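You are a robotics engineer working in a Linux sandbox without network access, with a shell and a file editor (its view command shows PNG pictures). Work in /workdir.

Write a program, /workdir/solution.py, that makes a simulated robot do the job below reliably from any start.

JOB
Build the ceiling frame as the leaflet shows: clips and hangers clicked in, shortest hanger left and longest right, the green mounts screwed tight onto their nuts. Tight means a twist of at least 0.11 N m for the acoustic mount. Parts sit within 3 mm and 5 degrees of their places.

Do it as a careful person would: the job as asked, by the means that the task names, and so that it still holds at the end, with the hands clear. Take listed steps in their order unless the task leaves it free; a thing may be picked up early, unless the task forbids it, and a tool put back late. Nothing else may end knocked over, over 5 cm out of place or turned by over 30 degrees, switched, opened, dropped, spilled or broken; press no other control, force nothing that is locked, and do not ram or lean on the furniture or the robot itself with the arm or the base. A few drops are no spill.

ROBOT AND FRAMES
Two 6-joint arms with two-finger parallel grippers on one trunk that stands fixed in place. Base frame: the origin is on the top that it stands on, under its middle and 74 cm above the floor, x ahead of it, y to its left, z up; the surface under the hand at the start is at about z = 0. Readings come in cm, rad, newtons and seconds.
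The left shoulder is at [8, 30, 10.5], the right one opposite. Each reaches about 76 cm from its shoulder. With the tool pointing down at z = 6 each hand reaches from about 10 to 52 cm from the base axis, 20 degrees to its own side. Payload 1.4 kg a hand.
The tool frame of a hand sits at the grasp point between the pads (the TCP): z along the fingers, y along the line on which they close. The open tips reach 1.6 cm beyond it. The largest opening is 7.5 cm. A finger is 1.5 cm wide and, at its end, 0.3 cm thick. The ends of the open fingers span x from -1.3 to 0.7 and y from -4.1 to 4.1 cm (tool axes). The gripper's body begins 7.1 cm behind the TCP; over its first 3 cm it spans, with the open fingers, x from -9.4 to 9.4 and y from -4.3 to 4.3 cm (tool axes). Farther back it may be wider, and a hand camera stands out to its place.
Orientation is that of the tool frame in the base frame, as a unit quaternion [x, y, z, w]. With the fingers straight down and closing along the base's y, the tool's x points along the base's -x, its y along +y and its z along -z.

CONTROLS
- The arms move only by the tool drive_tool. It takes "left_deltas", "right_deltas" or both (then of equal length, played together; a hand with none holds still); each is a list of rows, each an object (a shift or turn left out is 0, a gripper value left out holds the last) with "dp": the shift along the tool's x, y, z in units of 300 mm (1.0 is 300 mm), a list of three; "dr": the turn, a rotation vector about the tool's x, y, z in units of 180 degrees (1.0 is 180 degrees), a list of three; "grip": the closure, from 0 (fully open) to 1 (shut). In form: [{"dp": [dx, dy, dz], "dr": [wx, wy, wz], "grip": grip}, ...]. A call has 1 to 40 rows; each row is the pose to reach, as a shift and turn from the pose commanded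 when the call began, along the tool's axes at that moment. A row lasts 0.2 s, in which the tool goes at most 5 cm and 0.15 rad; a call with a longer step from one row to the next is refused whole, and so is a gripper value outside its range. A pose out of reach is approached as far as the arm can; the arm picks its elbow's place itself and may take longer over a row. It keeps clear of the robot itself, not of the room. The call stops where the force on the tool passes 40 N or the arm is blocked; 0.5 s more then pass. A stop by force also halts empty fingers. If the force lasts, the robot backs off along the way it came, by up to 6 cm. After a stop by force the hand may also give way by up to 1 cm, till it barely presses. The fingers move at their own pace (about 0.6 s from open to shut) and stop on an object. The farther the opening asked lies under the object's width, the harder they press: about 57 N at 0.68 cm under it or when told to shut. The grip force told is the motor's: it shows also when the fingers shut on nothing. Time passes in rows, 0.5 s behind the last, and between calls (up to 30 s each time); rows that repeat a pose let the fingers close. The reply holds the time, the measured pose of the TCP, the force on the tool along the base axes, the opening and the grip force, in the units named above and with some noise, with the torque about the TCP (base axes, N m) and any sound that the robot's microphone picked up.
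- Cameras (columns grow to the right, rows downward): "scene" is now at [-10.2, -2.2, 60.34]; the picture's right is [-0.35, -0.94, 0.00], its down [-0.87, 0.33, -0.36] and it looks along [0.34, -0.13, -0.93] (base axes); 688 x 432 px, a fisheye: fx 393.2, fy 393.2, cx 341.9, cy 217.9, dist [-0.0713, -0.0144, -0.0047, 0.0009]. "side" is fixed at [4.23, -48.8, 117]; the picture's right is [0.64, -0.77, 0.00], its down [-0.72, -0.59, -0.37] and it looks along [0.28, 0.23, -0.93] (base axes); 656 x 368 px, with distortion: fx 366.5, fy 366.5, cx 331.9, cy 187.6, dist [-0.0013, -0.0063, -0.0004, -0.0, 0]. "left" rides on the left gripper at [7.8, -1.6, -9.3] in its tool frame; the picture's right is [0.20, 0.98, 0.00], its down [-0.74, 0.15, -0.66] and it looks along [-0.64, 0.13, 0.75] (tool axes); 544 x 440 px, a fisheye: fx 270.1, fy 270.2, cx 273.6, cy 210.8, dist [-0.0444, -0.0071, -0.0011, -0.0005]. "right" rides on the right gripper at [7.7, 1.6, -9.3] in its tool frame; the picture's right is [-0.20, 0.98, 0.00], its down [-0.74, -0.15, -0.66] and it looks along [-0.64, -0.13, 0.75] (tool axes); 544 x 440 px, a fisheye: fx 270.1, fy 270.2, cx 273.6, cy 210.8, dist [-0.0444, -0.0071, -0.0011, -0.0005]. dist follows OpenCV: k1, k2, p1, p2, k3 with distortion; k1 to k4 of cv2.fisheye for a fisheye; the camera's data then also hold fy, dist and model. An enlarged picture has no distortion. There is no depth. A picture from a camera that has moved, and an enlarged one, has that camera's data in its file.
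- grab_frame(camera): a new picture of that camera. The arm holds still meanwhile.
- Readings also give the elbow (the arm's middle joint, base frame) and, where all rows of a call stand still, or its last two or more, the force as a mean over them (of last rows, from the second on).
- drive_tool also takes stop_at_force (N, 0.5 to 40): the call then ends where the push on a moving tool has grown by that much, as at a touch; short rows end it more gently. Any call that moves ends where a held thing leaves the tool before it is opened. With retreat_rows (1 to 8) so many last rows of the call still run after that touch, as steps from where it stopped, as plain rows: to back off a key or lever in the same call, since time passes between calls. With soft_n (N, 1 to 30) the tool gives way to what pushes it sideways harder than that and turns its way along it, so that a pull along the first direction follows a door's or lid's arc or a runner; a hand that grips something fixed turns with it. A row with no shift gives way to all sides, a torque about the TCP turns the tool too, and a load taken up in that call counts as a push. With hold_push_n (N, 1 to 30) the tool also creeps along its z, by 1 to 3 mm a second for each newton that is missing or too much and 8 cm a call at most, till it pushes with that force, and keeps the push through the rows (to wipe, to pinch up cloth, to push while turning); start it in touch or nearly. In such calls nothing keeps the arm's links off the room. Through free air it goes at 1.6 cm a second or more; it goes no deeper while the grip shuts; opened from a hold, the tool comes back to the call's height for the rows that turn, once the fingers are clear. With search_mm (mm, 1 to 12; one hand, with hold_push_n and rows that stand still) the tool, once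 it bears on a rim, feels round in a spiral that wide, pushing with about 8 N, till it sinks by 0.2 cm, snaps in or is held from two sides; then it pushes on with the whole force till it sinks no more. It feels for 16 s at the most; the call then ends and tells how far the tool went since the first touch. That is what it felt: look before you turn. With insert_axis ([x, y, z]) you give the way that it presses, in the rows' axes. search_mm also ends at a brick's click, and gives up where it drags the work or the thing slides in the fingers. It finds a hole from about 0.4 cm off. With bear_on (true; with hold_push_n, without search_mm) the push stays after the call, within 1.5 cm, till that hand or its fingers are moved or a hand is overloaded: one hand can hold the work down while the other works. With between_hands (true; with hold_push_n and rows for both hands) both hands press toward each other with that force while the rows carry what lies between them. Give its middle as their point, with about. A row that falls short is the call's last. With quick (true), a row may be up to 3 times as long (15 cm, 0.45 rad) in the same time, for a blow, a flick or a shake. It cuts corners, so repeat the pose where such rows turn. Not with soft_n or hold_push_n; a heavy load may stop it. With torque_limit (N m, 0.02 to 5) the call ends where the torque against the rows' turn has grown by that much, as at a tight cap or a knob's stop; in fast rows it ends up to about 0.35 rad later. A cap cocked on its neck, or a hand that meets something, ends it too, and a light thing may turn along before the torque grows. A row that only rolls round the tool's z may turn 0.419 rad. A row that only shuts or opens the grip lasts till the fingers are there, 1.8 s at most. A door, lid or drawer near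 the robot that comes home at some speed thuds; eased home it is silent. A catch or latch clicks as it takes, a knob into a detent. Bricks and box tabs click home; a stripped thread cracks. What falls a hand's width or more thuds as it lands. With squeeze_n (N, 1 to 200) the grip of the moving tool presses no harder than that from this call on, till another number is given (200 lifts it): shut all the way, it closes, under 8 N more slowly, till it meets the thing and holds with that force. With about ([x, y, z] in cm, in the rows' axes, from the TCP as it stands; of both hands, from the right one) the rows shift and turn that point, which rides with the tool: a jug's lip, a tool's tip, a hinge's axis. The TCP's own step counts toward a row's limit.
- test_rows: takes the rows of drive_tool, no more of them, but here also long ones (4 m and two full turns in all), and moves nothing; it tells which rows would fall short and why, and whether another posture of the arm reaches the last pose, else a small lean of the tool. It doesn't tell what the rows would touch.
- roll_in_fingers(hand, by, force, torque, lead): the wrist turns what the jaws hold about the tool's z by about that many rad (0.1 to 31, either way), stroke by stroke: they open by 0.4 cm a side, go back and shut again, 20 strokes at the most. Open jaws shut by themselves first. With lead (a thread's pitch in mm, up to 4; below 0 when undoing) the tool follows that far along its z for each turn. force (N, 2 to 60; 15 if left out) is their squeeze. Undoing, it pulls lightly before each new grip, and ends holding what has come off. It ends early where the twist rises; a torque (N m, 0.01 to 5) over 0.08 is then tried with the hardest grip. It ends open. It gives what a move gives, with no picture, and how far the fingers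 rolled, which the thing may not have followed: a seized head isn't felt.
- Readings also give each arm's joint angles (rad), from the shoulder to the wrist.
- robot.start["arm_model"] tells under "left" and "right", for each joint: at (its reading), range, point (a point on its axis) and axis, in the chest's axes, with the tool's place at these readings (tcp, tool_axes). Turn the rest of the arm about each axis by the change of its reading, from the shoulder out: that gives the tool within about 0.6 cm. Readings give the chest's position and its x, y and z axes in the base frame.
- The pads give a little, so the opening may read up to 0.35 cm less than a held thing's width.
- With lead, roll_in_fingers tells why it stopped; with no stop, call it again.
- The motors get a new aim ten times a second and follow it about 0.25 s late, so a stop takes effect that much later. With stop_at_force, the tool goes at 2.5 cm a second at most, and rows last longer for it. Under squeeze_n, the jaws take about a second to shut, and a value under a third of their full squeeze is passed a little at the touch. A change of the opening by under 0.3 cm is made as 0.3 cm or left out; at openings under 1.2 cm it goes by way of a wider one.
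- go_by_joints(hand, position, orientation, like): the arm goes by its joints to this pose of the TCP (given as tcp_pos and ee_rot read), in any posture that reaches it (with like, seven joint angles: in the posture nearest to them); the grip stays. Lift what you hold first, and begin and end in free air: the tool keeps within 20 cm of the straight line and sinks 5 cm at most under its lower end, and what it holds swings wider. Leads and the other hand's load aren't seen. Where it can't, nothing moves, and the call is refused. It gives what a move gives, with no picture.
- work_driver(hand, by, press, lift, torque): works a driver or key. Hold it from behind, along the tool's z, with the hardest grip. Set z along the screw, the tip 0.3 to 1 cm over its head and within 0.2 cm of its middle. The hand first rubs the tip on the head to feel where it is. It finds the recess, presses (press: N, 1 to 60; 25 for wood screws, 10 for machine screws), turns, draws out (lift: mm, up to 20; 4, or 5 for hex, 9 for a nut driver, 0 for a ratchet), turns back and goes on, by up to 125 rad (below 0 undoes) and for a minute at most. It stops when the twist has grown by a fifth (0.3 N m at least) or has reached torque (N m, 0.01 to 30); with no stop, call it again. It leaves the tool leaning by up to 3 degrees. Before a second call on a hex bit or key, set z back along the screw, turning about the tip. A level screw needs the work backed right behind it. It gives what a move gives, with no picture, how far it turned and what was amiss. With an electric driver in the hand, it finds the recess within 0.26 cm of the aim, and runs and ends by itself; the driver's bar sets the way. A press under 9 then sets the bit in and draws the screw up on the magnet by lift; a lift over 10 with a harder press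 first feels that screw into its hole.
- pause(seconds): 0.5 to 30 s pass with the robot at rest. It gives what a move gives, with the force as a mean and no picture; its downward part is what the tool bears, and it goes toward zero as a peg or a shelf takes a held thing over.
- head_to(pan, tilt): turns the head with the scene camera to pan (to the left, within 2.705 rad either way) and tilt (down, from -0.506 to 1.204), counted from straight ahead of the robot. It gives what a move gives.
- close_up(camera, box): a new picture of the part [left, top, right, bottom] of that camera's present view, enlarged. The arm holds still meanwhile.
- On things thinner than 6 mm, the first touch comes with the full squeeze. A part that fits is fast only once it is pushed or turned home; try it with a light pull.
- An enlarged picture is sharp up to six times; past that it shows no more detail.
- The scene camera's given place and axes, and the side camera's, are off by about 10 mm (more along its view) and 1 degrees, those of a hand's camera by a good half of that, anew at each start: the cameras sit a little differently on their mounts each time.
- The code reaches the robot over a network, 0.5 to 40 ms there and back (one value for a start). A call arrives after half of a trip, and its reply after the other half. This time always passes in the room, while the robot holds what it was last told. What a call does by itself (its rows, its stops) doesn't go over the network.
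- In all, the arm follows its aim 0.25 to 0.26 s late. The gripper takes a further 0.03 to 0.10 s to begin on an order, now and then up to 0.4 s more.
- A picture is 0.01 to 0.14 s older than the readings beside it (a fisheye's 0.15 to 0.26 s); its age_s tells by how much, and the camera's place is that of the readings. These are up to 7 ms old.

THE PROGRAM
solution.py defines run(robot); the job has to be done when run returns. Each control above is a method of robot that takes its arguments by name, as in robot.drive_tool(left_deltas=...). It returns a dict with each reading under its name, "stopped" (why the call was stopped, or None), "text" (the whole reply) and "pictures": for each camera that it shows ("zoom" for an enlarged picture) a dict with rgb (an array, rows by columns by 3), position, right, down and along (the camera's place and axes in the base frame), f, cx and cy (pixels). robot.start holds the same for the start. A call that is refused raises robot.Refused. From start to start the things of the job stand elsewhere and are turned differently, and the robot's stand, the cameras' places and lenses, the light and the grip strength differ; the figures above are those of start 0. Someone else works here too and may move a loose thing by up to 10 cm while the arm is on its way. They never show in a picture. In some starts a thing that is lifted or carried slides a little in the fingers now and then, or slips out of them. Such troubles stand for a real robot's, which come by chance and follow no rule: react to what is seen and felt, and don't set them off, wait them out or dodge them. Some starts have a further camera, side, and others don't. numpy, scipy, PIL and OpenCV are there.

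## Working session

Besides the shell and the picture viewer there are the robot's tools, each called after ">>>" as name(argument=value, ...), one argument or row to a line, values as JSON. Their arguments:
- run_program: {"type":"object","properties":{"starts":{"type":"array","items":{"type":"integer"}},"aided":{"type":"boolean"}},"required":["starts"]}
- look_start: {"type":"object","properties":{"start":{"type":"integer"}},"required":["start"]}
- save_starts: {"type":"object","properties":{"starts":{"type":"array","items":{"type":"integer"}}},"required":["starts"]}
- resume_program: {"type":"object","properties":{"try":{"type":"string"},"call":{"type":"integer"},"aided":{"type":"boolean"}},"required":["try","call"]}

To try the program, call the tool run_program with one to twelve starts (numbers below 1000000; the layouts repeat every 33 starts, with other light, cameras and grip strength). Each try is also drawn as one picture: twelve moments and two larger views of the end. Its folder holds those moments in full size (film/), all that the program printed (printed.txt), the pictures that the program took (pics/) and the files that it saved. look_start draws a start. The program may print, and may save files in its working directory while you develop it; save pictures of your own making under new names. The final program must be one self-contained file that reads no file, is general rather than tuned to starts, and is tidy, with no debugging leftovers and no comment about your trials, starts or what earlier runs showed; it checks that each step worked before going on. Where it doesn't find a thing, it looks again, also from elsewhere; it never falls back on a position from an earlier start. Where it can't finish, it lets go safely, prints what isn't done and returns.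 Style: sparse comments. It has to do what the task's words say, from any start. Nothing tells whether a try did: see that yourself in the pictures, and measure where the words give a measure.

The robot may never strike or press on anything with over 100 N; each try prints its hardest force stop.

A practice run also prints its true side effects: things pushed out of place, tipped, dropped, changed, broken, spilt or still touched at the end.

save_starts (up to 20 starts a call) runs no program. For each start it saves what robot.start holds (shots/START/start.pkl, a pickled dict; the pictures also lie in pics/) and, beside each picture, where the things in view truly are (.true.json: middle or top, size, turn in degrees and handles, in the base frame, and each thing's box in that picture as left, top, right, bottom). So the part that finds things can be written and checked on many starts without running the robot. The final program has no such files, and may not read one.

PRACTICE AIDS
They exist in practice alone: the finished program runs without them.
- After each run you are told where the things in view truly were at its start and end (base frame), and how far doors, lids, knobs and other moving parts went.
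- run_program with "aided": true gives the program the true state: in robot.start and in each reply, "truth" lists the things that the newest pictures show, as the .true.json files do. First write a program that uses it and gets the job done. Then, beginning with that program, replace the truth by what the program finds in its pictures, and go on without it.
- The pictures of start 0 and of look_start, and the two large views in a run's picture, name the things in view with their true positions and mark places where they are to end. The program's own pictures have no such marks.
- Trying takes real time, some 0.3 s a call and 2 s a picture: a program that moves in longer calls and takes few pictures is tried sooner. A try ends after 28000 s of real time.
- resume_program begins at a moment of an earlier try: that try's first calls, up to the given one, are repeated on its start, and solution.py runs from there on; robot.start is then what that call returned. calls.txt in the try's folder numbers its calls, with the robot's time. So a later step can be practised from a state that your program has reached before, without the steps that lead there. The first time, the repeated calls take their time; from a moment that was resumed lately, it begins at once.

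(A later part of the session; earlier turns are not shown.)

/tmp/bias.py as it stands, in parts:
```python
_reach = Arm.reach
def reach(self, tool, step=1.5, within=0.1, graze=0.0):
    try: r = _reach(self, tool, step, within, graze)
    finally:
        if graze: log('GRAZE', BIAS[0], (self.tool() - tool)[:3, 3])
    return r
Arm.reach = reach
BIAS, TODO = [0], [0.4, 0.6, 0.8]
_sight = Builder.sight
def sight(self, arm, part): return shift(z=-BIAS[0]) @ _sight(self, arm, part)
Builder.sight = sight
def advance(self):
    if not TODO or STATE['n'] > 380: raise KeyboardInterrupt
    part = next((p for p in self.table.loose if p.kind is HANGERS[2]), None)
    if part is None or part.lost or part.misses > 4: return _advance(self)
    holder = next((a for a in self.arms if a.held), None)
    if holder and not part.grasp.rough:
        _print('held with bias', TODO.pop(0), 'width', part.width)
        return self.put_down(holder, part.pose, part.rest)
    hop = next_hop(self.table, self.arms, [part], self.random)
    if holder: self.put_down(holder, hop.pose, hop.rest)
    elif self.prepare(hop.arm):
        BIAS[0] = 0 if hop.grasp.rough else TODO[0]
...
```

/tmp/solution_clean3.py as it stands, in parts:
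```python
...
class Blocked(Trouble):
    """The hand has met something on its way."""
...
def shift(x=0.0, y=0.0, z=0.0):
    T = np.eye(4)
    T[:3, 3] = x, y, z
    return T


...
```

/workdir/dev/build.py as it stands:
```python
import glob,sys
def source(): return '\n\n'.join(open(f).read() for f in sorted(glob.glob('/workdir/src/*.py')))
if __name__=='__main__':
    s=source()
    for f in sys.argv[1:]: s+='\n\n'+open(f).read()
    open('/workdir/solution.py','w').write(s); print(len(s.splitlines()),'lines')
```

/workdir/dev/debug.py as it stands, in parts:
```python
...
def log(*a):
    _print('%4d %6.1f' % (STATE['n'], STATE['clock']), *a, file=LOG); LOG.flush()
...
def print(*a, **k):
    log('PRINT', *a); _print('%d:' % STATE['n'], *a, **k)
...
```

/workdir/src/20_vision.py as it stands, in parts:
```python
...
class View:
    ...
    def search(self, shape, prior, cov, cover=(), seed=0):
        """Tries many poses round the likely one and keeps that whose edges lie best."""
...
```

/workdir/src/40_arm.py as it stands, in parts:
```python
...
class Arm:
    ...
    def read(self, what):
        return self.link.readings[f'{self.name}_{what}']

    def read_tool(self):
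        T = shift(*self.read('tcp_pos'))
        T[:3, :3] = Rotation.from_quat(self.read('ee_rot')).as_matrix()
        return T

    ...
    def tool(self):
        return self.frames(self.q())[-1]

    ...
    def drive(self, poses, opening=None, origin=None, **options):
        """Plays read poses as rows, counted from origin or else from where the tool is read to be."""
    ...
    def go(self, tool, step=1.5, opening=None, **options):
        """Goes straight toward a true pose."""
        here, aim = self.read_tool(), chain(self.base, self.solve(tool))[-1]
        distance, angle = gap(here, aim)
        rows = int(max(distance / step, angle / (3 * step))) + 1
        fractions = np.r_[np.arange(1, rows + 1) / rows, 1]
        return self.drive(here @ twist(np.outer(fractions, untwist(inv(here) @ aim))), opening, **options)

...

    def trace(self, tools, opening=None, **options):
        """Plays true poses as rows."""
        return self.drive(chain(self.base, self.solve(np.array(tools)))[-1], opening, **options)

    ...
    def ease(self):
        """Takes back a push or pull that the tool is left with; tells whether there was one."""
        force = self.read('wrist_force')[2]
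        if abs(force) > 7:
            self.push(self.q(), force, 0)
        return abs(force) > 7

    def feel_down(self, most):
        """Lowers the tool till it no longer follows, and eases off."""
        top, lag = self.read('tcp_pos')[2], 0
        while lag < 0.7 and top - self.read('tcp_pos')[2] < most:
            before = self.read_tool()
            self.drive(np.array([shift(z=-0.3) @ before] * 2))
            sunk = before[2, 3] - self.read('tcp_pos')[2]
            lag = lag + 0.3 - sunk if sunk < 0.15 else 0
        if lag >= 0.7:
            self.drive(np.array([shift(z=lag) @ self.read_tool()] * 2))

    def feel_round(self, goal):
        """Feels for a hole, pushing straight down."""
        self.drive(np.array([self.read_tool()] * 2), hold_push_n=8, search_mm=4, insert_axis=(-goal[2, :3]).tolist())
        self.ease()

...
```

>>> run_program(
  starts=[575,562,564],
)

```text
start 575: the program ran to its end; ended at 512 s after 381 calls; force stops 0; side effects: cf hanger2 is still touched; picture: runs/067_start575/film.png
truly, at the start (base frame, cm): long channel middle [31.4, -30.5, 0.9], turned 4.0 degrees; long channel middle [47.7, -38.7, 0.9], turned 177.0 degrees; short channel middle [16.2, 14.5, 0.9], turned -175.0 degrees; short channel middle [34.5, 22.4, 0.9], turned 0.0 degrees; short channel middle [28.3, 30.8, 0.9], turned 3.0 degrees; saddle clip middle [18.2, -47.8, 1.6], turned -111.0 degrees; saddle clip middle [26.4, -52.0, 1.6], turned 93.0 degrees; saddle clip middle [26.3, -42.9, 1.6], turned -3.0 degrees; saddle clip middle [28.3, -63.3, 1.6], turned -11.0 degrees; saddle clip middle [55.0, -50.9, 1.6], turned 103.0 degrees; saddle clip middle [41.0, -61.8, 1.6], turned 8.0 degrees; short hanger middle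 [35.8, 39.8, 1.3], turned 88.0 degrees; medium hanger middle [33.6, 48.9, 1.3], turned 153.0 degrees; long hanger middle [17.4, 42.6, 1.0], turned -124.0 degrees; acoustic mount middle [50.0, 16.2, 1.5], turned -94.0 degrees; acoustic mount middle [56.9, 19.8, 1.5], turned -29.0 degrees
truly, at the end (base frame, cm): long channel middle [31.4, -30.5, 0.9], turned 4.0 degrees; long channel middle [47.7, -38.7, 0.9], turned 177.0 degrees; short channel middle [16.2, 14.5, 0.9], turned -175.0 degrees; short channel middle [34.5, 22.4, 0.9], turned 0.0 degrees; short channel middle [28.3, 30.8, 0.9], turned 3.0 degrees; saddle clip middle [18.2, -47.8, 1.6], turned -111.0 degrees; saddle clip middle [26.4, -52.0, 1.6], turned 93.0 degrees; saddle clip middle [26.3, -42.9, 1.6], turned -3.0 degrees; saddle clip middle [28.3, -63.3, 1.6], turned -11.0 degrees; saddle clip middle [55.0, -50.9, 1.6], turned 103.0 degrees; saddle clip middle [41.0, -61.8, 1.6], turned 8.0 degrees; short hanger middle [35.8, 39.8, 1.3], turned 88.0 degrees; medium hanger middle [33.6, 48.9, 1.3], turned 153.0 degrees; long hanger middle [27.7, 42.0, 4.8], turned 122.0 degrees; acoustic mount middle [50.0, 16.2, 1.5], turned -94.0 degrees; acoustic mount middle [56.9, 19.8, 1.5], turned -29.0 degrees
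159: Setback: the left hand has met something
166: Setback: the left hand has met something
173: Setback: the left hand has met something
held with bias 0.4 width 0.44
held with bias 0.6 width 0.42
224: Setback: the left hand has met something
231: Setback: the left hand has met something
239: Setback: the left hand has met something
247: Setback: the left hand has met something
254: Setback: the left hand has met something
271: Setback: the long hanger is gone
291: Setback: the left hand has met something
298: Setback: the left hand has met something
305: Setback: the left hand has met something
311: Setback: the left hand has met something
318: Setback: the left hand has met something
332: Setback: the left hand has met something
339: Setback: the left hand has met something
364: Setback: the left hand has met something
372: Setback: the left hand has met something
real 567 s, cpu 129 s
cut short

start 562: the program ran to its end; ended at 338 s after 251 calls; force stops 0; side effects: none; picture: runs/067_start562/film.png
truly, at the start (base frame, cm): long channel middle [34.2, -10.5, 0.9], turned 1.0 degrees; long channel middle [41.4, -18.5, 0.9], turned -1.0 degrees; short channel middle [33.6, 36.3, 0.9], turned -170.0 degrees; short channel middle [33.0, 44.5, 0.9], turned 0.0 degrees; short channel middle [34.4, 52.5, 0.9], turned 1.0 degrees; saddle clip middle [18.7, -22.0, 1.6], turned -61.0 degrees; saddle clip middle [20.5, -32.0, 1.6], turned 116.0 degrees; saddle clip middle [36.3, -28.9, 1.6], turned -138.0 degrees; saddle clip middle [38.1, -40.7, 1.6], turned 128.0 degrees; saddle clip middle [47.3, -30.7, 1.6], turned -58.0 degrees; saddle clip middle [55.9, -36.6, 1.6], turned -77.0 degrees; short hanger middle [25.0, 62.0, 1.3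], turned -46.0 degrees; medium hanger middle [43.0, 65.0, 1.3], turned 128.0 degrees; long hanger middle [13.9, 63.4, 1.0], turned 32.0 degrees; acoustic mount middle [49.8, 34.4, 1.5], turned -90.0 degrees; acoustic mount middle [54.6, 46.3, 1.5], turned -110.0 degrees
truly, at the end (base frame, cm): long channel middle [34.2, -10.5, 0.9], turned 1.0 degrees; long channel middle [41.4, -18.5, 0.9], turned -1.0 degrees; short channel middle [33.6, 36.3, 0.9], turned -170.0 degrees; short channel middle [33.0, 44.5, 0.9], turned 0.0 degrees; short channel middle [34.4, 52.5, 0.9], turned 1.0 degrees; saddle clip middle [18.7, -22.0, 1.6], turned -61.0 degrees; saddle clip middle [20.5, -32.0, 1.6], turned 116.0 degrees; saddle clip middle [36.3, -28.9, 1.6], turned -138.0 degrees; saddle clip middle [38.1, -40.7, 1.6], turned 128.0 degrees; saddle clip middle [47.3, -30.7, 1.6], turned -58.0 degrees; saddle clip middle [55.9, -36.6, 1.6], turned -77.0 degrees; short hanger middle [25.0, 62.0, 1.3], turned -46.0 degrees; medium hanger middle [43.0, 65.0, 1.3], turned 128.0 degrees; long hanger middle [14.4, 63.6, 1.0], turned 32.0 degrees; acoustic mount middle [49.8, 34.4, 1.5], turned -90.0 degrees; acoustic mount middle [54.6, 46.3, 1.5], turned -110.0 degrees
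held with bias 0.4 width 0.43
held with bias 0.6 width 0.43
held with bias 0.8 width 0.43
real 474 s, cpu 132 s
cut short

start 564: the program ran to its end; ended at 443 s after 326 calls; force stops 0; side effects: none; picture: runs/067_start564/film.png
truly, at the start (base frame, cm): long channel middle [32.7, -33.3, 0.9], turned 0.0 degrees; long channel middle [37.6, -42.4, 0.9], turned -6.0 degrees; short channel middle [34.5, 11.0, 0.9], turned 0.0 degrees; short channel middle [35.4, 19.8, 0.9], turned 0.0 degrees; short channel middle [41.1, 29.4, 0.9], turned -4.0 degrees; saddle clip middle [11.4, -44.7, 1.6], turned -70.0 degrees; saddle clip middle [10.2, -56.9, 1.6], turned -9.0 degrees; saddle clip middle [32.4, -53.2, 1.6], turned -117.0 degrees; saddle clip middle [16.2, -68.0, 1.6], turned -65.0 degrees; saddle clip middle [49.4, -51.2, 1.6], turned -105.0 degrees; saddle clip middle [44.7, -59.3, 1.6], turned -58.0 degrees; short hanger middle [32.7, 38.8, 1.3], turned -8.0 degrees; medium hanger middle [50.1, 38.4, 1.3], turned -7.0 degrees; long hanger middle [19.6, 35.3, 1.0], turned 24.0 degrees; acoustic mount middle [51.1, 15.1, 1.5], turned 4.0 degrees; acoustic mount middle [51.0, 22.1, 1.5], turned -98.0 degrees
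truly, at the end (base frame, cm): long channel middle [32.7, -33.3, 0.9], turned 0.0 degrees; long channel middle [37.6, -42.4, 0.9], turned -6.0 degrees; short channel middle [34.5, 11.0, 0.9], turned 0.0 degrees; short channel middle [35.4, 19.8, 0.9], turned 0.0 degrees; short channel middle [41.1, 29.4, 0.9], turned -4.0 degrees; saddle clip middle [11.4, -44.7, 1.6], turned -70.0 degrees; saddle clip middle [10.2, -56.9, 1.6], turned -9.0 degrees; saddle clip middle [32.4, -53.2, 1.6], turned -117.0 degrees; saddle clip middle [16.2, -68.0, 1.6], turned -65.0 degrees; saddle clip middle [49.4, -51.2, 1.6], turned -105.0 degrees; saddle clip middle [44.7, -59.3, 1.6], turned -58.0 degrees; short hanger middle [32.7, 38.8, 1.3], turned -8.0 degrees; medium hanger middle [50.1, 38.4, 1.3], turned -7.0 degrees; long hanger middle [23.9, 37.1, 1.0], turned -90.0 degrees; acoustic mount middle [51.1, 15.1, 1.5], turned 4.0 degrees; acoustic mount middle [51.0, 22.1, 1.5], turned -98.0 degrees
143: Setback: the left hand has met something
150: Setback: the left hand has met something
156: Setback: the left hand has met something
162: Setback: the left hand has met something
170: Setback: the left hand has met something
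187: Setback: the left hand has met something
195: Setback: the left hand has met something
held with bias 0.4 width 0.42
225: Setback: the left hand has met something
233: Setback: the left hand has met something
260: Setback: the left hand has met something
266: Setback: the left hand has met something
275: Setback: the left hand has met something
282: Setback: the left hand has met something
held with bias 0.6 width 0.42
held with bias 0.8 width 0.43
real 494 s, cpu 114 s
cut short
```

```bash
cd /workdir; python3 dev/build.py; python3 - <<'E'
import glob,re,numpy as np
for f in sorted(glob.glob('/workdir/runs/067*/log.txt')):
    L=open(f).read().split('\n'); print(f)
    for i,l in enumerate(L):
        if 'GRAZE' in l:
            j=max(k for k in range(i) if 'fit left' in L[k] or 'fit right' in L[k])
            hop=[x for x in L[:i] if ' HOP ' in x][-1]
            prev=[x for x in L[:j] if ' . drive' in x][-1]
            s=' > '.join('%s F%s'%(re.search(r'\[([^\]]*)\] F',x)[1],re.search(r'F \[([^\]]*)\]',x)[1].split()[-1]) for x in [prev]+L[j:i] if ' . drive' in x)
            print(l[:4],re.search(r'lean \d+',hop)[0],l[17:],'BLOCKED' if 'trouble' in L[i+1] else 'ok','|',re.sub(' +',' ',s))
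E
```

```text
2243 lines
/workdir/runs/067_start562/log.txt
 189 lean 4  0.4 [-0.14  0.18  0.47] ok | 14.12 64.79 3.87 F1.8 > 14.36 64.68 2.04 F5.5 > 14.41 64.65 2.04 F7.2 > 14.32 64.76 2.2 F-0.1
 212 lean 4  0.6 [-0.15  0.    0.6 ] ok | 14.27 64.6 3.75 F0.6 > 14.4 64.57 2.03 F4. > 14.5 64.56 2.01 F4.6 > 14.49 64.56 1.98 F9.1 > 14.37 64.63 2.13 F1.3
 235 lean 4  0.8 [-0.06  0.13  0.76] ok | 14.58 64.85 3.84 F0.5 > 14.53 64.65 2.04 F5.4 > 14.56 64.64 2.01 F8.4 > 14.53 64.77 2.13 F0.4
/workdir/runs/067_start564/log.txt
 143 lean 20  0.4 [-2.05 -0.77  1.41] BLOCKED | 21.79 35.74 3.91 F0.3 > 21.14 35.53 2.49 F5.6 > 21.11 35.52 2.46 F8.8 > 18.99 34.69 3.65 F-0.3
 150 lean 20  0.4 [-2.16 -0.95  1.42] BLOCKED | 21.84 35.77 4.33 F0.4 > 21.13 35.46 2.44 F5.3 > 21.14 35.42 2.43 F9.7 > 18.84 34.41 3.57 F-0.3
 156 lean 4  0.4 [-0.66 -0.33  0.55] BLOCKED | 20.87 35.33 3.72 F1. > 20.78 35.27 1.81 F7.3 > 20.01 34.96 2.16 F-1.
 162 lean 20  0.4 [-1.51 -0.67  1.23] BLOCKED | 21.76 35.74 4.34 F1.2 > 21.14 35.46 2.47 F7.2 > 19.52 34.75 3.46 F-0.1
 170 lean 4  0.4 [-0.64 -0.19  0.52] BLOCKED | 20.7 35.29 3.62 F0.3 > 20.82 35.34 1.81 F4.6 > 20.85 35.32 1.8 F6.4 > 20.84 35.35 1.79 F10.1 > 20.04 35.09 2.09 F0.2
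 187 lean 20  0.4 [-2.37 -0.92  1.67] BLOCKED | 21.52 35.54 3.98 F1. > 21.17 35.45 2.49 F6.7 > 21.13 35.43 2.45 F10.8 > 18.7 34.58 3.86 F-0.6
 195 lean 4  0.4 [-0.68 -0.31  0.59] BLOCKED | 20.79 35.4 3.65 F0.3 > 20.7 35.37 1.81 F6. > 20.73 35.35 1.8 F10.3 > 19.93 35.05 2.09 F0.2
 203 lean 4  0.4 [-0.4  -0.18  0.47] ok | 20.97 35.61 3.38 F0.5 > 20.72 35.38 1.82 F6.1 > 20.72 35.4 1.83 F8. > 20.18 35.18 2. F0.5
 225 lean 4  0.6 [-0.46 -0.25  0.61] BLOCKED | 21.02 35.61 3.4 F0.5 > 20.91 35.45 1.81 F7.4 > 20.29 35.2 2.04 F0.3
 233 lean 20  0.6 [-2.58 -1.15  1.82] BLOCKED | 21.68 35.93 3.94 F1.1 > 21.35 35.62 2.47 F6.5 > 21.34 35.67 2.43 F11.9 > 18.56 34.46 3.91 F-0.7
 260 lean 36  0.6 [-0.12  1.27  1.86] BLOCKED | 24.2 34.33 3.27 F0.7 > 24.5 35.6 2.19 F8.5 > 24.03 37.17 3.34 F-0.4
 266 lean 36  0.6 [-0.15  0.99  1.69] BLOCKED | 24.18 34.47 3.27 F0.3 > 24.33 35.57 2.18 F7.6 > 23.91 36.97 3.16 F-0.5
 275 lean 4  0.6 [0.44 0.85 0.72] BLOCKED | 23.44 35.77 2.98 F0.7 > 23.55 35.88 1.49 F5.9 > 23.56 35.87 1.48 F10.1 > 24. 36.77 1.81 F0.3
 282 lean 20  0.6 [0.1  1.52 1.69] BLOCKED | 23.75 35.22 3.13 F0.6 > 23.69 35.7 1.84 F12. > 23.88 37.53 3.04 F-0.1
 289 lean 12  0.6 [0.13 0.24 0.63] ok | 23.39 36.1 2.97 F-0.8 > 23.55 35.78 1.5 F6.9 > 23.56 35.76 1.46 F13.7 > 23.54 35.82 1.49 F0.
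 311 lean 12  0.8 [0.1  0.26 0.72] ok | 23.41 36.3 2.67 F1.1 > 23.61 35.87 1.48 F6.6 > 23.63 35.86 1.45 F16.7 > 23.65 35.9 1.47 F1.6
/workdir/runs/067_start575/log.txt
 159 lean 36  0.4 [ 0.59 -1.18  1.28] BLOCKED | 23.36 45.62 3.51 F0.6 > 23.76 44.68 2.14 F4.7 > 23.86 44.65 2.13 F7.3 > 24.54 43.26 2.96 F-0.1
 166 lean 36  0.4 [ 0.78 -1.43  1.68] BLOCKED | 23.13 45.89 3.65 F-0.3 > 23.8 44.76 2.13 F4.2 > 23.94 44.67 2.13 F8.4 > 24.72 43.03 3.4 F-0.6
 173 lean 4  0.4 [ 0.63 -0.17  0.47] BLOCKED | 24.1 44.06 3.57 F0.1 > 24.1 43.93 1.86 F5.2 > 24.12 43.94 1.85 F8.1 > 24.83 43.73 2.03 F-0.4
 181 lean 12  0.4 [0.22 0.27 0.33] ok | 24.62 43.3 3.53 F0. > 24.17 43.77 1.81 F4.2 > 24.2 43.73 1.79 F7.3 > 24.46 44.01 1.85 F0.3
 203 lean 12  0.6 [ 0.19 -0.06  0.51] ok | 24.73 43.39 3.18 F-0.2 > 24.44 43.79 1.81 F6.6 > 24.41 43.84 1.8 F10.6 > 24.45 43.84 1.86 F1.4
 224 lean 12  0.8 [0.64 0.39 0.78] BLOCKED | 24.53 43.67 3.28 F0. > 24.17 43.99 1.8 F8.4 > 24.78 44.45 1.9 F0.3
 231 lean 20  0.8 [ 0.64 -0.68  1.34] BLOCKED | 23.64 45.18 3.39 F-0.5 > 23.84 44.8 2.07 F8.7 > 24.62 43.7 2.67 F0.9
 239 lean 28  0.8 [0.4  0.97 0.79] BLOCKED | 24.65 42.57 2.41 F0.1 > 24.67 43.53 1.74 F5.1 > 24.66 43.53 1.71 F10.5 > 24.79 44.52 1.92 F1.2
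 247 lean 36  0.8 [ 1.2  -2.16  2.97] BLOCKED | 23.16 46.05 3.02 F0.6 > 23.78 45.26 2.16 F5.2 > 23.92 45.14 2.05 F14.5 > 25.11 42.65 4.19 F-0.3
 254 lean 4  0.8 [ 0.61 -0.28  0.8 ] BLOCKED | 24.09 44.39 3.31 F0.5 > 24.18 44.28 1.82 F8.3 > 24.74 43.95 1.98 F0.
 269 lean 12  0.8 [ 0.2  -0.04  0.7 ] ok | 24.48 43.59 3.06 F0.6 > 24.22 43.94 1.8 F8.5 > 24.34 44.02 1.83 F-0.1
 291 lean 12  0.8 [0.92 0.8  0.8 ] BLOCKED | 23.47 44.65 3.17 F1.2 > 23. 44.99 1.83 F6. > 23.01 44.99 1.79 F14.1 > 23.97 45.81 1.96 F0.9
 298 lean 36  0.8 [ 0.71 -0.99  1.82] BLOCKED | 22.14 47.17 3.06 F0.5 > 22.82 46.44 2.17 F7.5 > 23.73 44.94 3.15 F-0.2
 305 lean 20  0.8 [ 0.52 -0.94  1.35] BLOCKED | 22.8 46.18 3.19 F0.4 > 22.87 46.03 2.08 F8.8 > 23.6 44.63 2.7 F-1.1
 311 lean 28  0.8 [0.63 1.06 1.2 ] BLOCKED | 23.74 43.81 2.86 F1. > 23.57 44.55 1.72 F11. > 24.09 45.97 2.13 F0.3
 318 lean 36  0.8 [ 0.65 -1.09  1.92] BLOCKED | 22.32 47.16 3.09 F0. > 22.85 46.44 2.18 F7.4 > 23.68 44.83 3.24 F-0.2
 332 lean 4  0.8 [ 0.43 -0.17  0.88] BLOCKED | 23.2 45.5 2.83 F0.2 > 23.18 45.46 1.88 F8.9 > 23.71 45.23 2.07 F-0.2
 339 lean 36  0.8 [ 0.62 -1.23  2.01] BLOCKED | 22.34 47.32 3.24 F0.4 > 22.87 46.33 2.17 F8.6 > 23.65 44.71 3.32 F-0.9
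 364 lean 36  0.8 [ 0.6  -0.79  1.73] BLOCKED | 25.9 44.74 2.93 F0. > 26.4 43.9 2.11 F7.3 > 27.05 42.59 3.01 F0.2
 372 lean 36  0.8 [ 1.15 -1.63  2.18] BLOCKED | 25.8 44.51 2.95 F1.1 > 26.37 43.97 2.11 F6.6 > 26.59 43.78 2.01 F11.9 > 27.63 41.76 3.43 F-1.2
 378 lean 4  0.8 [ 0.36 -0.17  0.83] ok | 26.74 43.01 3.42 F-0.1 > 26.62 42.89 1.82 F7.5 > 27.08 42.67 1.97 F0.8
```

```bash
cd /workdir; python3 - <<'E'
p='/workdir/src/40_arm.py'; s=open(p).read()
old=s[s.index("    def reach(self"):s.index("    def trace(self")]
new='''    def reach(self, tool, step=1.5, within=0.1, graze=0.0):
        """Goes to a true pose, correcting for the soft joints; tells whether it got there or touched within graze."""
        lag = 0
        for _ in range(4):
            reply = self.go(tool, step)
            error = (self.tool() - tool)[:3, 3]
            off, lag = np.linalg.norm(error * (1, 1, 0.5)), lag + error[2]
            hit = reply['stopped'] or 'leant on' in reply['text']
            if not hit and off < graze and self.read('wrist_force')[2] > 3.5:
                self.lift(max(lag, 0))
                return True
            if self.ease() or hit:
                raise Blocked(f'the {self.name} hand has met something')
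            if off < within or 'out of reach' in reply['text']:
                break
        return off < within + 0.15

    def lift(self, by):
        self.drive(np.array([shift(z=by) @ self.read_tool()] * 2))

'''
s=s.replace(old,new)
old=s[s.index("    def feel_down(self"):s.index("    def feel_round(self")]
new='''    def feel_down(self, most):
        """Lowers the tool till it no longer follows, and eases off."""
        top, lag = self.read('tcp_pos')[2], 0
        while lag < 0.7 and top - self.read('tcp_pos')[2] < most:
            before = self.read('tcp_pos')[2]
            self.lift(-0.3)
            sunk = before - self.read('tcp_pos')[2]
            lag = lag + 0.3 - sunk if sunk < 0.15 else 0
        if lag >= 0.7:
            self.lift(lag)

'''
open(p,'w').write(s.replace(old,new))
E
python3 dev/build.py; diff /tmp/solution_clean3.py solution.py; awk 'length>120' solution.py | wc -l; python3 dev/build.py dev/debug.py /tmp/bias.py
```

```text
2251 lines
979,980c979,981
<     def reach(self, tool, step=1.5, within=0.1):
<         """Goes to a true pose and corrects what the soft joints leave; tells whether it got there."""
---
>     def reach(self, tool, step=1.5, within=0.1, graze=0.0):
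>         """Goes to a true pose, correcting for the soft joints; tells whether it got there or touched within graze."""
>         lag = 0
983c984,990
<             if self.ease() or reply['stopped'] or 'leant on' in reply['text']:
---
>             error = (self.tool() - tool)[:3, 3]
>             off, lag = np.linalg.norm(error * (1, 1, 0.5)), lag + error[2]
>             hit = reply['stopped'] or 'leant on' in reply['text']
>             if not hit and off < graze and self.read('wrist_force')[2] > 3.5:
>                 self.lift(max(lag, 0))
>                 return True
>             if self.ease() or hit:
985d991
<             off = np.linalg.norm((self.tool() - tool)[:3, 3] * (1, 1, 0.5))
989a996,998
>     def lift(self, by):
>         self.drive(np.array([shift(z=by) @ self.read_tool()] * 2))
> 
1014,1016c1023,1025
<             before = self.read_tool()
<             self.drive(np.array([shift(z=-0.3) @ before] * 2))
<             sunk = before[2, 3] - self.read('tcp_pos')[2]
---
>             before = self.read('tcp_pos')[2]
>             self.lift(-0.3)
>             sunk = before - self.read('tcp_pos')[2]
1019c1028
<             self.drive(np.array([shift(z=lag) @ self.read_tool()] * 2))
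---
>             self.lift(lag)
1948c1957,1959
<         for back in (2, 0):
---
>         # Fingertips that go nearly down to the table may touch it short of their aim
>         low = (tool @ shift(z=1.6))[2, 3] < 1
>         for back, within, graze in ((2, 0.35, 0), (0, 0.15, 0.6 * low)):
1952c1963
<             there = arm.reach(seen @ grasp.pose @ shift(z=-back), step=0.7, within=0.15 + back / 10)
---
>             there = arm.reach(seen @ grasp.pose @ shift(z=-back), 0.7, within, graze)
0
2417 lines
```

>>> run_program(
  starts=[575,562,564],
)

```text
start 575: the program ran to its end; ended at 288 s after 229 calls; force stops 0; side effects: none; picture: runs/068_start575/film.png
truly, at the start (base frame, cm): long channel middle [31.4, -30.5, 0.9], turned 4.0 degrees; long channel middle [47.7, -38.7, 0.9], turned 177.0 degrees; short channel middle [16.2, 14.5, 0.9], turned -175.0 degrees; short channel middle [34.5, 22.4, 0.9], turned 0.0 degrees; short channel middle [28.3, 30.8, 0.9], turned 3.0 degrees; saddle clip middle [18.2, -47.8, 1.6], turned -111.0 degrees; saddle clip middle [26.4, -52.0, 1.6], turned 93.0 degrees; saddle clip middle [26.3, -42.9, 1.6], turned -3.0 degrees; saddle clip middle [28.3, -63.3, 1.6], turned -11.0 degrees; saddle clip middle [55.0, -50.9, 1.6], turned 103.0 degrees; saddle clip middle [41.0, -61.8, 1.6], turned 8.0 degrees; short hanger middle [35.8, 39.8, 1.3], turned 88.0 degrees; medium hanger middle [33.6, 48.9, 1.3], turned 153.0 degrees; long hanger middle [17.4, 42.6, 1.0], turned -124.0 degrees; acoustic mount middle [50.0, 16.2, 1.5], turned -94.0 degrees; acoustic mount middle [56.9, 19.8, 1.5], turned -29.0 degrees
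truly, at the end (base frame, cm): long channel middle [31.4, -30.5, 0.9], turned 4.0 degrees; long channel middle [47.7, -38.7, 0.9], turned 177.0 degrees; short channel middle [16.2, 14.5, 0.9], turned -175.0 degrees; short channel middle [34.5, 22.4, 0.9], turned 0.0 degrees; short channel middle [28.3, 30.8, 0.9], turned 3.0 degrees; saddle clip middle [18.2, -47.8, 1.6], turned -111.0 degrees; saddle clip middle [26.4, -52.0, 1.6], turned 93.0 degrees; saddle clip middle [26.3, -42.9, 1.6], turned -3.0 degrees; saddle clip middle [28.3, -63.3, 1.6], turned -11.0 degrees; saddle clip middle [55.0, -50.9, 1.6], turned 103.0 degrees; saddle clip middle [41.0, -61.8, 1.6], turned 8.0 degrees; short hanger middle [35.8, 39.8, 1.3], turned 88.0 degrees; medium hanger middle [33.6, 48.9, 1.3], turned 153.0 degrees; long hanger middle [25.1, 42.5, 1.0], turned 119.0 degrees; acoustic mount middle [50.0, 16.2, 1.5], turned -94.0 degrees; acoustic mount middle [56.9, 19.8, 1.5], turned -29.0 degrees
held with bias 0.4 width 0.46
180: Setback: the left hand has met something
held with bias 0.6 width 0.46
208: Setback: the left hand has met something
held with bias 0.8 width 0.42
real 363 s, cpu 83 s
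cut short

start 562: the program ran to its end; ended at 328 s after 238 calls; force stops 0; side effects: none; picture: runs/068_start562/film.png
truly, at the start (base frame, cm): long channel middle [34.2, -10.5, 0.9], turned 1.0 degrees; long channel middle [41.4, -18.5, 0.9], turned -1.0 degrees; short channel middle [33.6, 36.3, 0.9], turned -170.0 degrees; short channel middle [33.0, 44.5, 0.9], turned 0.0 degrees; short channel middle [34.4, 52.5, 0.9], turned 1.0 degrees; saddle clip middle [18.7, -22.0, 1.6], turned -61.0 degrees; saddle clip middle [20.5, -32.0, 1.6], turned 116.0 degrees; saddle clip middle [36.3, -28.9, 1.6], turned -138.0 degrees; saddle clip middle [38.1, -40.7, 1.6], turned 128.0 degrees; saddle clip middle [47.3, -30.7, 1.6], turned -58.0 degrees; saddle clip middle [55.9, -36.6, 1.6], turned -77.0 degrees; short hanger middle [25.0, 62.0, 1.3], turned -46.0 degrees; medium hanger middle [43.0, 65.0, 1.3], turned 128.0 degrees; long hanger middle [13.9, 63.4, 1.0], turned 32.0 degrees; acoustic mount middle [49.8, 34.4, 1.5], turned -90.0 degrees; acoustic mount middle [54.6, 46.3, 1.5], turned -110.0 degrees
truly, at the end (base frame, cm): long channel middle [34.2, -10.5, 0.9], turned 1.0 degrees; long channel middle [41.4, -18.5, 0.9], turned -1.0 degrees; short channel middle [33.6, 36.3, 0.9], turned -170.0 degrees; short channel middle [33.0, 44.5, 0.9], turned 0.0 degrees; short channel middle [34.4, 52.5, 0.9], turned 1.0 degrees; saddle clip middle [18.7, -22.0, 1.6], turned -61.0 degrees; saddle clip middle [20.5, -32.0, 1.6], turned 116.0 degrees; saddle clip middle [36.3, -28.9, 1.6], turned -138.0 degrees; saddle clip middle [38.1, -40.7, 1.6], turned 128.0 degrees; saddle clip middle [47.3, -30.7, 1.6], turned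 -58.0 degrees; saddle clip middle [55.9, -36.6, 1.6], turned -77.0 degrees; short hanger middle [25.0, 62.0, 1.3], turned -46.0 degrees; medium hanger middle [43.0, 65.0, 1.3], turned 128.0 degrees; long hanger middle [14.5, 63.2, 1.0], turned 32.0 degrees; acoustic mount middle [49.8, 34.4, 1.5], turned -90.0 degrees; acoustic mount middle [54.6, 46.3, 1.5], turned -110.0 degrees
held with bias 0.4 width 0.43
held with bias 0.6 width 0.43
held with bias 0.8 width 0.43
real 430 s, cpu 132 s
cut short

start 564: the program ran to its end; ended at 282 s after 205 calls; force stops 0; side effects: none; picture: runs/068_start564/film.png
truly, at the start (base frame, cm): long channel middle [32.7, -33.3, 0.9], turned 0.0 degrees; long channel middle [37.6, -42.4, 0.9], turned -6.0 degrees; short channel middle [34.5, 11.0, 0.9], turned 0.0 degrees; short channel middle [35.4, 19.8, 0.9], turned 0.0 degrees; short channel middle [41.1, 29.4, 0.9], turned -4.0 degrees; saddle clip middle [11.4, -44.7, 1.6], turned -70.0 degrees; saddle clip middle [10.2, -56.9, 1.6], turned -9.0 degrees; saddle clip middle [32.4, -53.2, 1.6], turned -117.0 degrees; saddle clip middle [16.2, -68.0, 1.6], turned -65.0 degrees; saddle clip middle [49.4, -51.2, 1.6], turned -105.0 degrees; saddle clip middle [44.7, -59.3, 1.6], turned -58.0 degrees; short hanger middle [32.7, 38.8, 1.3], turned -8.0 degrees; medium hanger middle [50.1, 38.4, 1.3], turned -7.0 degrees; long hanger middle [19.6, 35.3, 1.0], turned 24.0 degrees; acoustic mount middle [51.1, 15.1, 1.5], turned 4.0 degrees; acoustic mount middle [51.0, 22.1, 1.5], turned -98.0 degrees
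truly, at the end (base frame, cm): long channel middle [32.7, -33.3, 0.9], turned 0.0 degrees; long channel middle [37.6, -42.4, 0.9], turned -6.0 degrees; short channel middle [34.5, 11.0, 0.9], turned 0.0 degrees; short channel middle [35.4, 19.8, 0.9], turned 0.0 degrees; short channel middle [41.1, 29.4, 0.9], turned -4.0 degrees; saddle clip middle [11.4, -44.7, 1.6], turned -70.0 degrees; saddle clip middle [10.2, -56.9, 1.6], turned -9.0 degrees; saddle clip middle [32.4, -53.2, 1.6], turned -117.0 degrees; saddle clip middle [16.2, -68.0, 1.6], turned -65.0 degrees; saddle clip middle [49.4, -51.2, 1.6], turned -105.0 degrees; saddle clip middle [44.7, -59.3, 1.6], turned -58.0 degrees; short hanger middle [32.7, 38.8, 1.3], turned -8.0 degrees; medium hanger middle [50.1, 38.4, 1.3], turned -7.0 degrees; long hanger middle [19.7, 35.2, 1.0], turned 23.0 degrees; acoustic mount middle [51.1, 15.1, 1.5], turned 4.0 degrees; acoustic mount middle [51.0, 22.1, 1.5], turned -98.0 degrees
held with bias 0.4 width 0.43
held with bias 0.6 width 0.43
held with bias 0.8 width 0.43
real 340 s, cpu 85 s
cut short
```

```bash
cd /workdir; python3 dev/build.py; cp solution.py /tmp/solution_clean4.py; python3 - <<'E'
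import glob,re,numpy as np,collections
for f in sorted(glob.glob('/workdir/runs/068*/log.txt')):
    L=open(f).read().split('\n'); print(f)
    for i,l in enumerate(L):
        if 'GRAZE' in l:
            j=max(k for k in range(i) if 'fit left' in L[k] or 'fit right' in L[k])
            hop=[x for x in L[:i] if ' HOP ' in x][-1]
            prev=[x for x in L[:j] if ' . drive' in x][-1]
            s=' > '.join('%s F%s'%(re.search(r'\[([^\]]*)\] F',x)[1],re.search(r'F \[([^\]]*)\]',x)[1].split()[-1]) for x in [prev]+L[j:i+2] if ' . drive' in x)
            print(l[:4],re.search(r'lean \d+',hop)[0],l[17:],'BLOCKED' if 'trouble' in L[i+1] else 'ok','|',re.sub(' +',' ',s))
tot=collections.Counter(); gone=collections.Counter(); far=collections.defaultdict(list)
for f in sorted(glob.glob('/workdir/runs/0[45]*/log.txt')):
    L=open(f).read().split('\n'); hop=None; key=None
    for i,l in enumerate(L):
        if ' HOP ' in l and ' w ' in l: hop=l
        if '> pick' in l and hop:
            m=re.search(r'HOP (?:snatch )?(.*?) (left|right) .* w ([\d.]+)( rough)?',hop)
            if m: key=(m[1].split()[-1],m[3],bool(m[4])); tot[key]+=1
        if 'held thing left' in l and key and ' . drive' in l:
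            p=np.array(re.search(r'\[([^\]]*)\] F',l)[1].split(),float); gone[key]+=1
            nxt=next((x for x in L[i:] if ' HOP ' in x and key[0] in x and '[' in x),None)
            if nxt:
                q=np.array(re.search(r'\[([^\]]*)\]',nxt)[1].split(),float); far[key].append(int(np.hypot(*(p-q)[:2])))
for k in sorted(tot): print(k,tot[k],gone[k],sorted(far[k]))
E
```

```text
2251 lines
/workdir/runs/068_start562/log.txt
 177 lean 4  0.4 [ 0.06 -0.05  0.33] ok | 14.22 64.82 3.8 F1.6 > 14.48 64.56 2.04 F4.1 > 14.53 64.54 2.06 F0.1 > 14.58 64.53 2.06 F0.9
 200 lean 4  0.6 [-0.08 -0.08  0.56] ok | 14.36 64.39 3.44 F0.5 > 14.53 64.36 2.07 F5.9 > 14.55 64.34 2.1 F0.4 > 14.59 64.22 2.09 F0.4
 222 lean 4  0.8 [-0.07  0.    0.72] ok | 14.74 64.51 3.72 F0.4 > 14.77 64.52 2.04 F5.8 > 14.82 64.5 2.08 F2.1 > 14.75 64.35 2.08 F0.8
/workdir/runs/068_start564/log.txt
 148 lean 20  0.4 [0.12 0.11 0.4 ] ok | 21.81 35.74 3.97 F0.6 > 21.12 35.47 2.46 F5.5 > 21.12 35.46 2.46 F2.2 > 21. 35.46 2.47 F1.
 169 lean 20  0.6 [0.32 0.17 0.59] ok | 21.85 35.75 3.63 F0.3 > 21.28 35.47 2.43 F8.4 > 21.27 35.48 2.44 F2. > 21.15 35.49 2.47 F1.2
 190 lean 20  0.8 [0.24 0.11 0.8 ] ok | 21.53 35.67 3.48 F1. > 21.19 35.4 2.46 F10. > 21.19 35.37 2.47 F2. > 21.1 35.35 2.47 F0.8
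/workdir/runs/068_start575/log.txt
 159 lean 36  0.4 [-0.11  0.3   0.53] ok | 23.3 45.72 3.4 F-0.2 > 23.79 44.78 2.16 F4.6 > 23.8 44.78 2.19 F2.1 > 23.96 44.43 2.48 F2.8
 180 lean 36  0.6 [ 0.63 -1.11  1.84] BLOCKED | 23.07 45.68 2.7 F0.7 > 23.83 44.88 2.13 F8.3 > 24.59 43.16 3.27 F0.1
 187 lean 36  0.6 [-0.08  0.07  0.72] ok | 23.31 45.35 3.05 F0.6 > 23.74 44.73 2.13 F4.7 > 23.9 44.39 2.18 F1.6 > 23.98 44.21 2.43 F1.1
 208 lean 36  0.8 [ 0.59 -1.06  2.06] BLOCKED | 23.29 45.34 2.46 F1.1 > 24. 44.83 2.12 F8.9 > 24.81 42.99 3.29 F-0.2
 214 lean 4  0.8 [-0.05  0.11  0.75] ok | 24.41 43.64 3.37 F0.4 > 24.41 43.67 1.82 F9.1 > 24.38 43.67 1.86 F2.6 > 24.41 43.7 1.86 F2.1
('channel', '4.7', False) 495 17 [0, 0, 0, 0, 0, 0, 1, 2, 2, 2, 3, 3, 4, 7, 9, 15, 43]
('channel', '4.7', True) 3 0 []
('clip', '4.2', False) 114 1 [6]
('clip', '4.2', True) 2 0 []
('clip', '5.4', False) 625 10 [0, 0, 0, 2, 2, 4, 14, 26, 28, 29]
('clip', '5.4', True) 9 0 []
('hanger', '0.6', False) 92 2 [11, 11]
('hanger', '0.6', True) 1 0 []
('hanger', '1.0', False) 444 10 [1, 1, 2, 2, 4, 4, 4, 5, 8, 12]
('hanger', '2.6', False) 2 0 []
('hanger', '2.6', True) 1 0 []
('hanger', '3.4', False) 2 0 []
('hanger', '3.4', True) 73 1 [5]
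('hanger', '4.0', True) 8 1 [6]
('mount', '2.9', True) 39 1 [7]
('mount', '3.2', False) 9 1 [50]
('mount', '3.2', True) 69 2 [41]
('mount', '3.8', False) 528 8 [0, 2, 5, 5, 6, 10, 17, 24]
('mount', '3.8', True) 16 1 [5]
```

```bash
cd /workdir; cmp solution.py /tmp/solution_clean4.py && echo clean; for s in 593 596 598 601 604 606 608 610 613 615 618 622; do ls -d runs/*_start$s shots/$s 2>/dev/null; done; grep -n "open(\|pickle\|truth\|log(" solution.py | head; python3 -m pyflakes solution.py 2>&1 | head -5
```

```text
clean
419:        self.log = cv2.GaussianBlur(np.log(self.rgb.astype('f4') + 25), (0, 0), 0.8)
python3.13: No module named pyflakes
```

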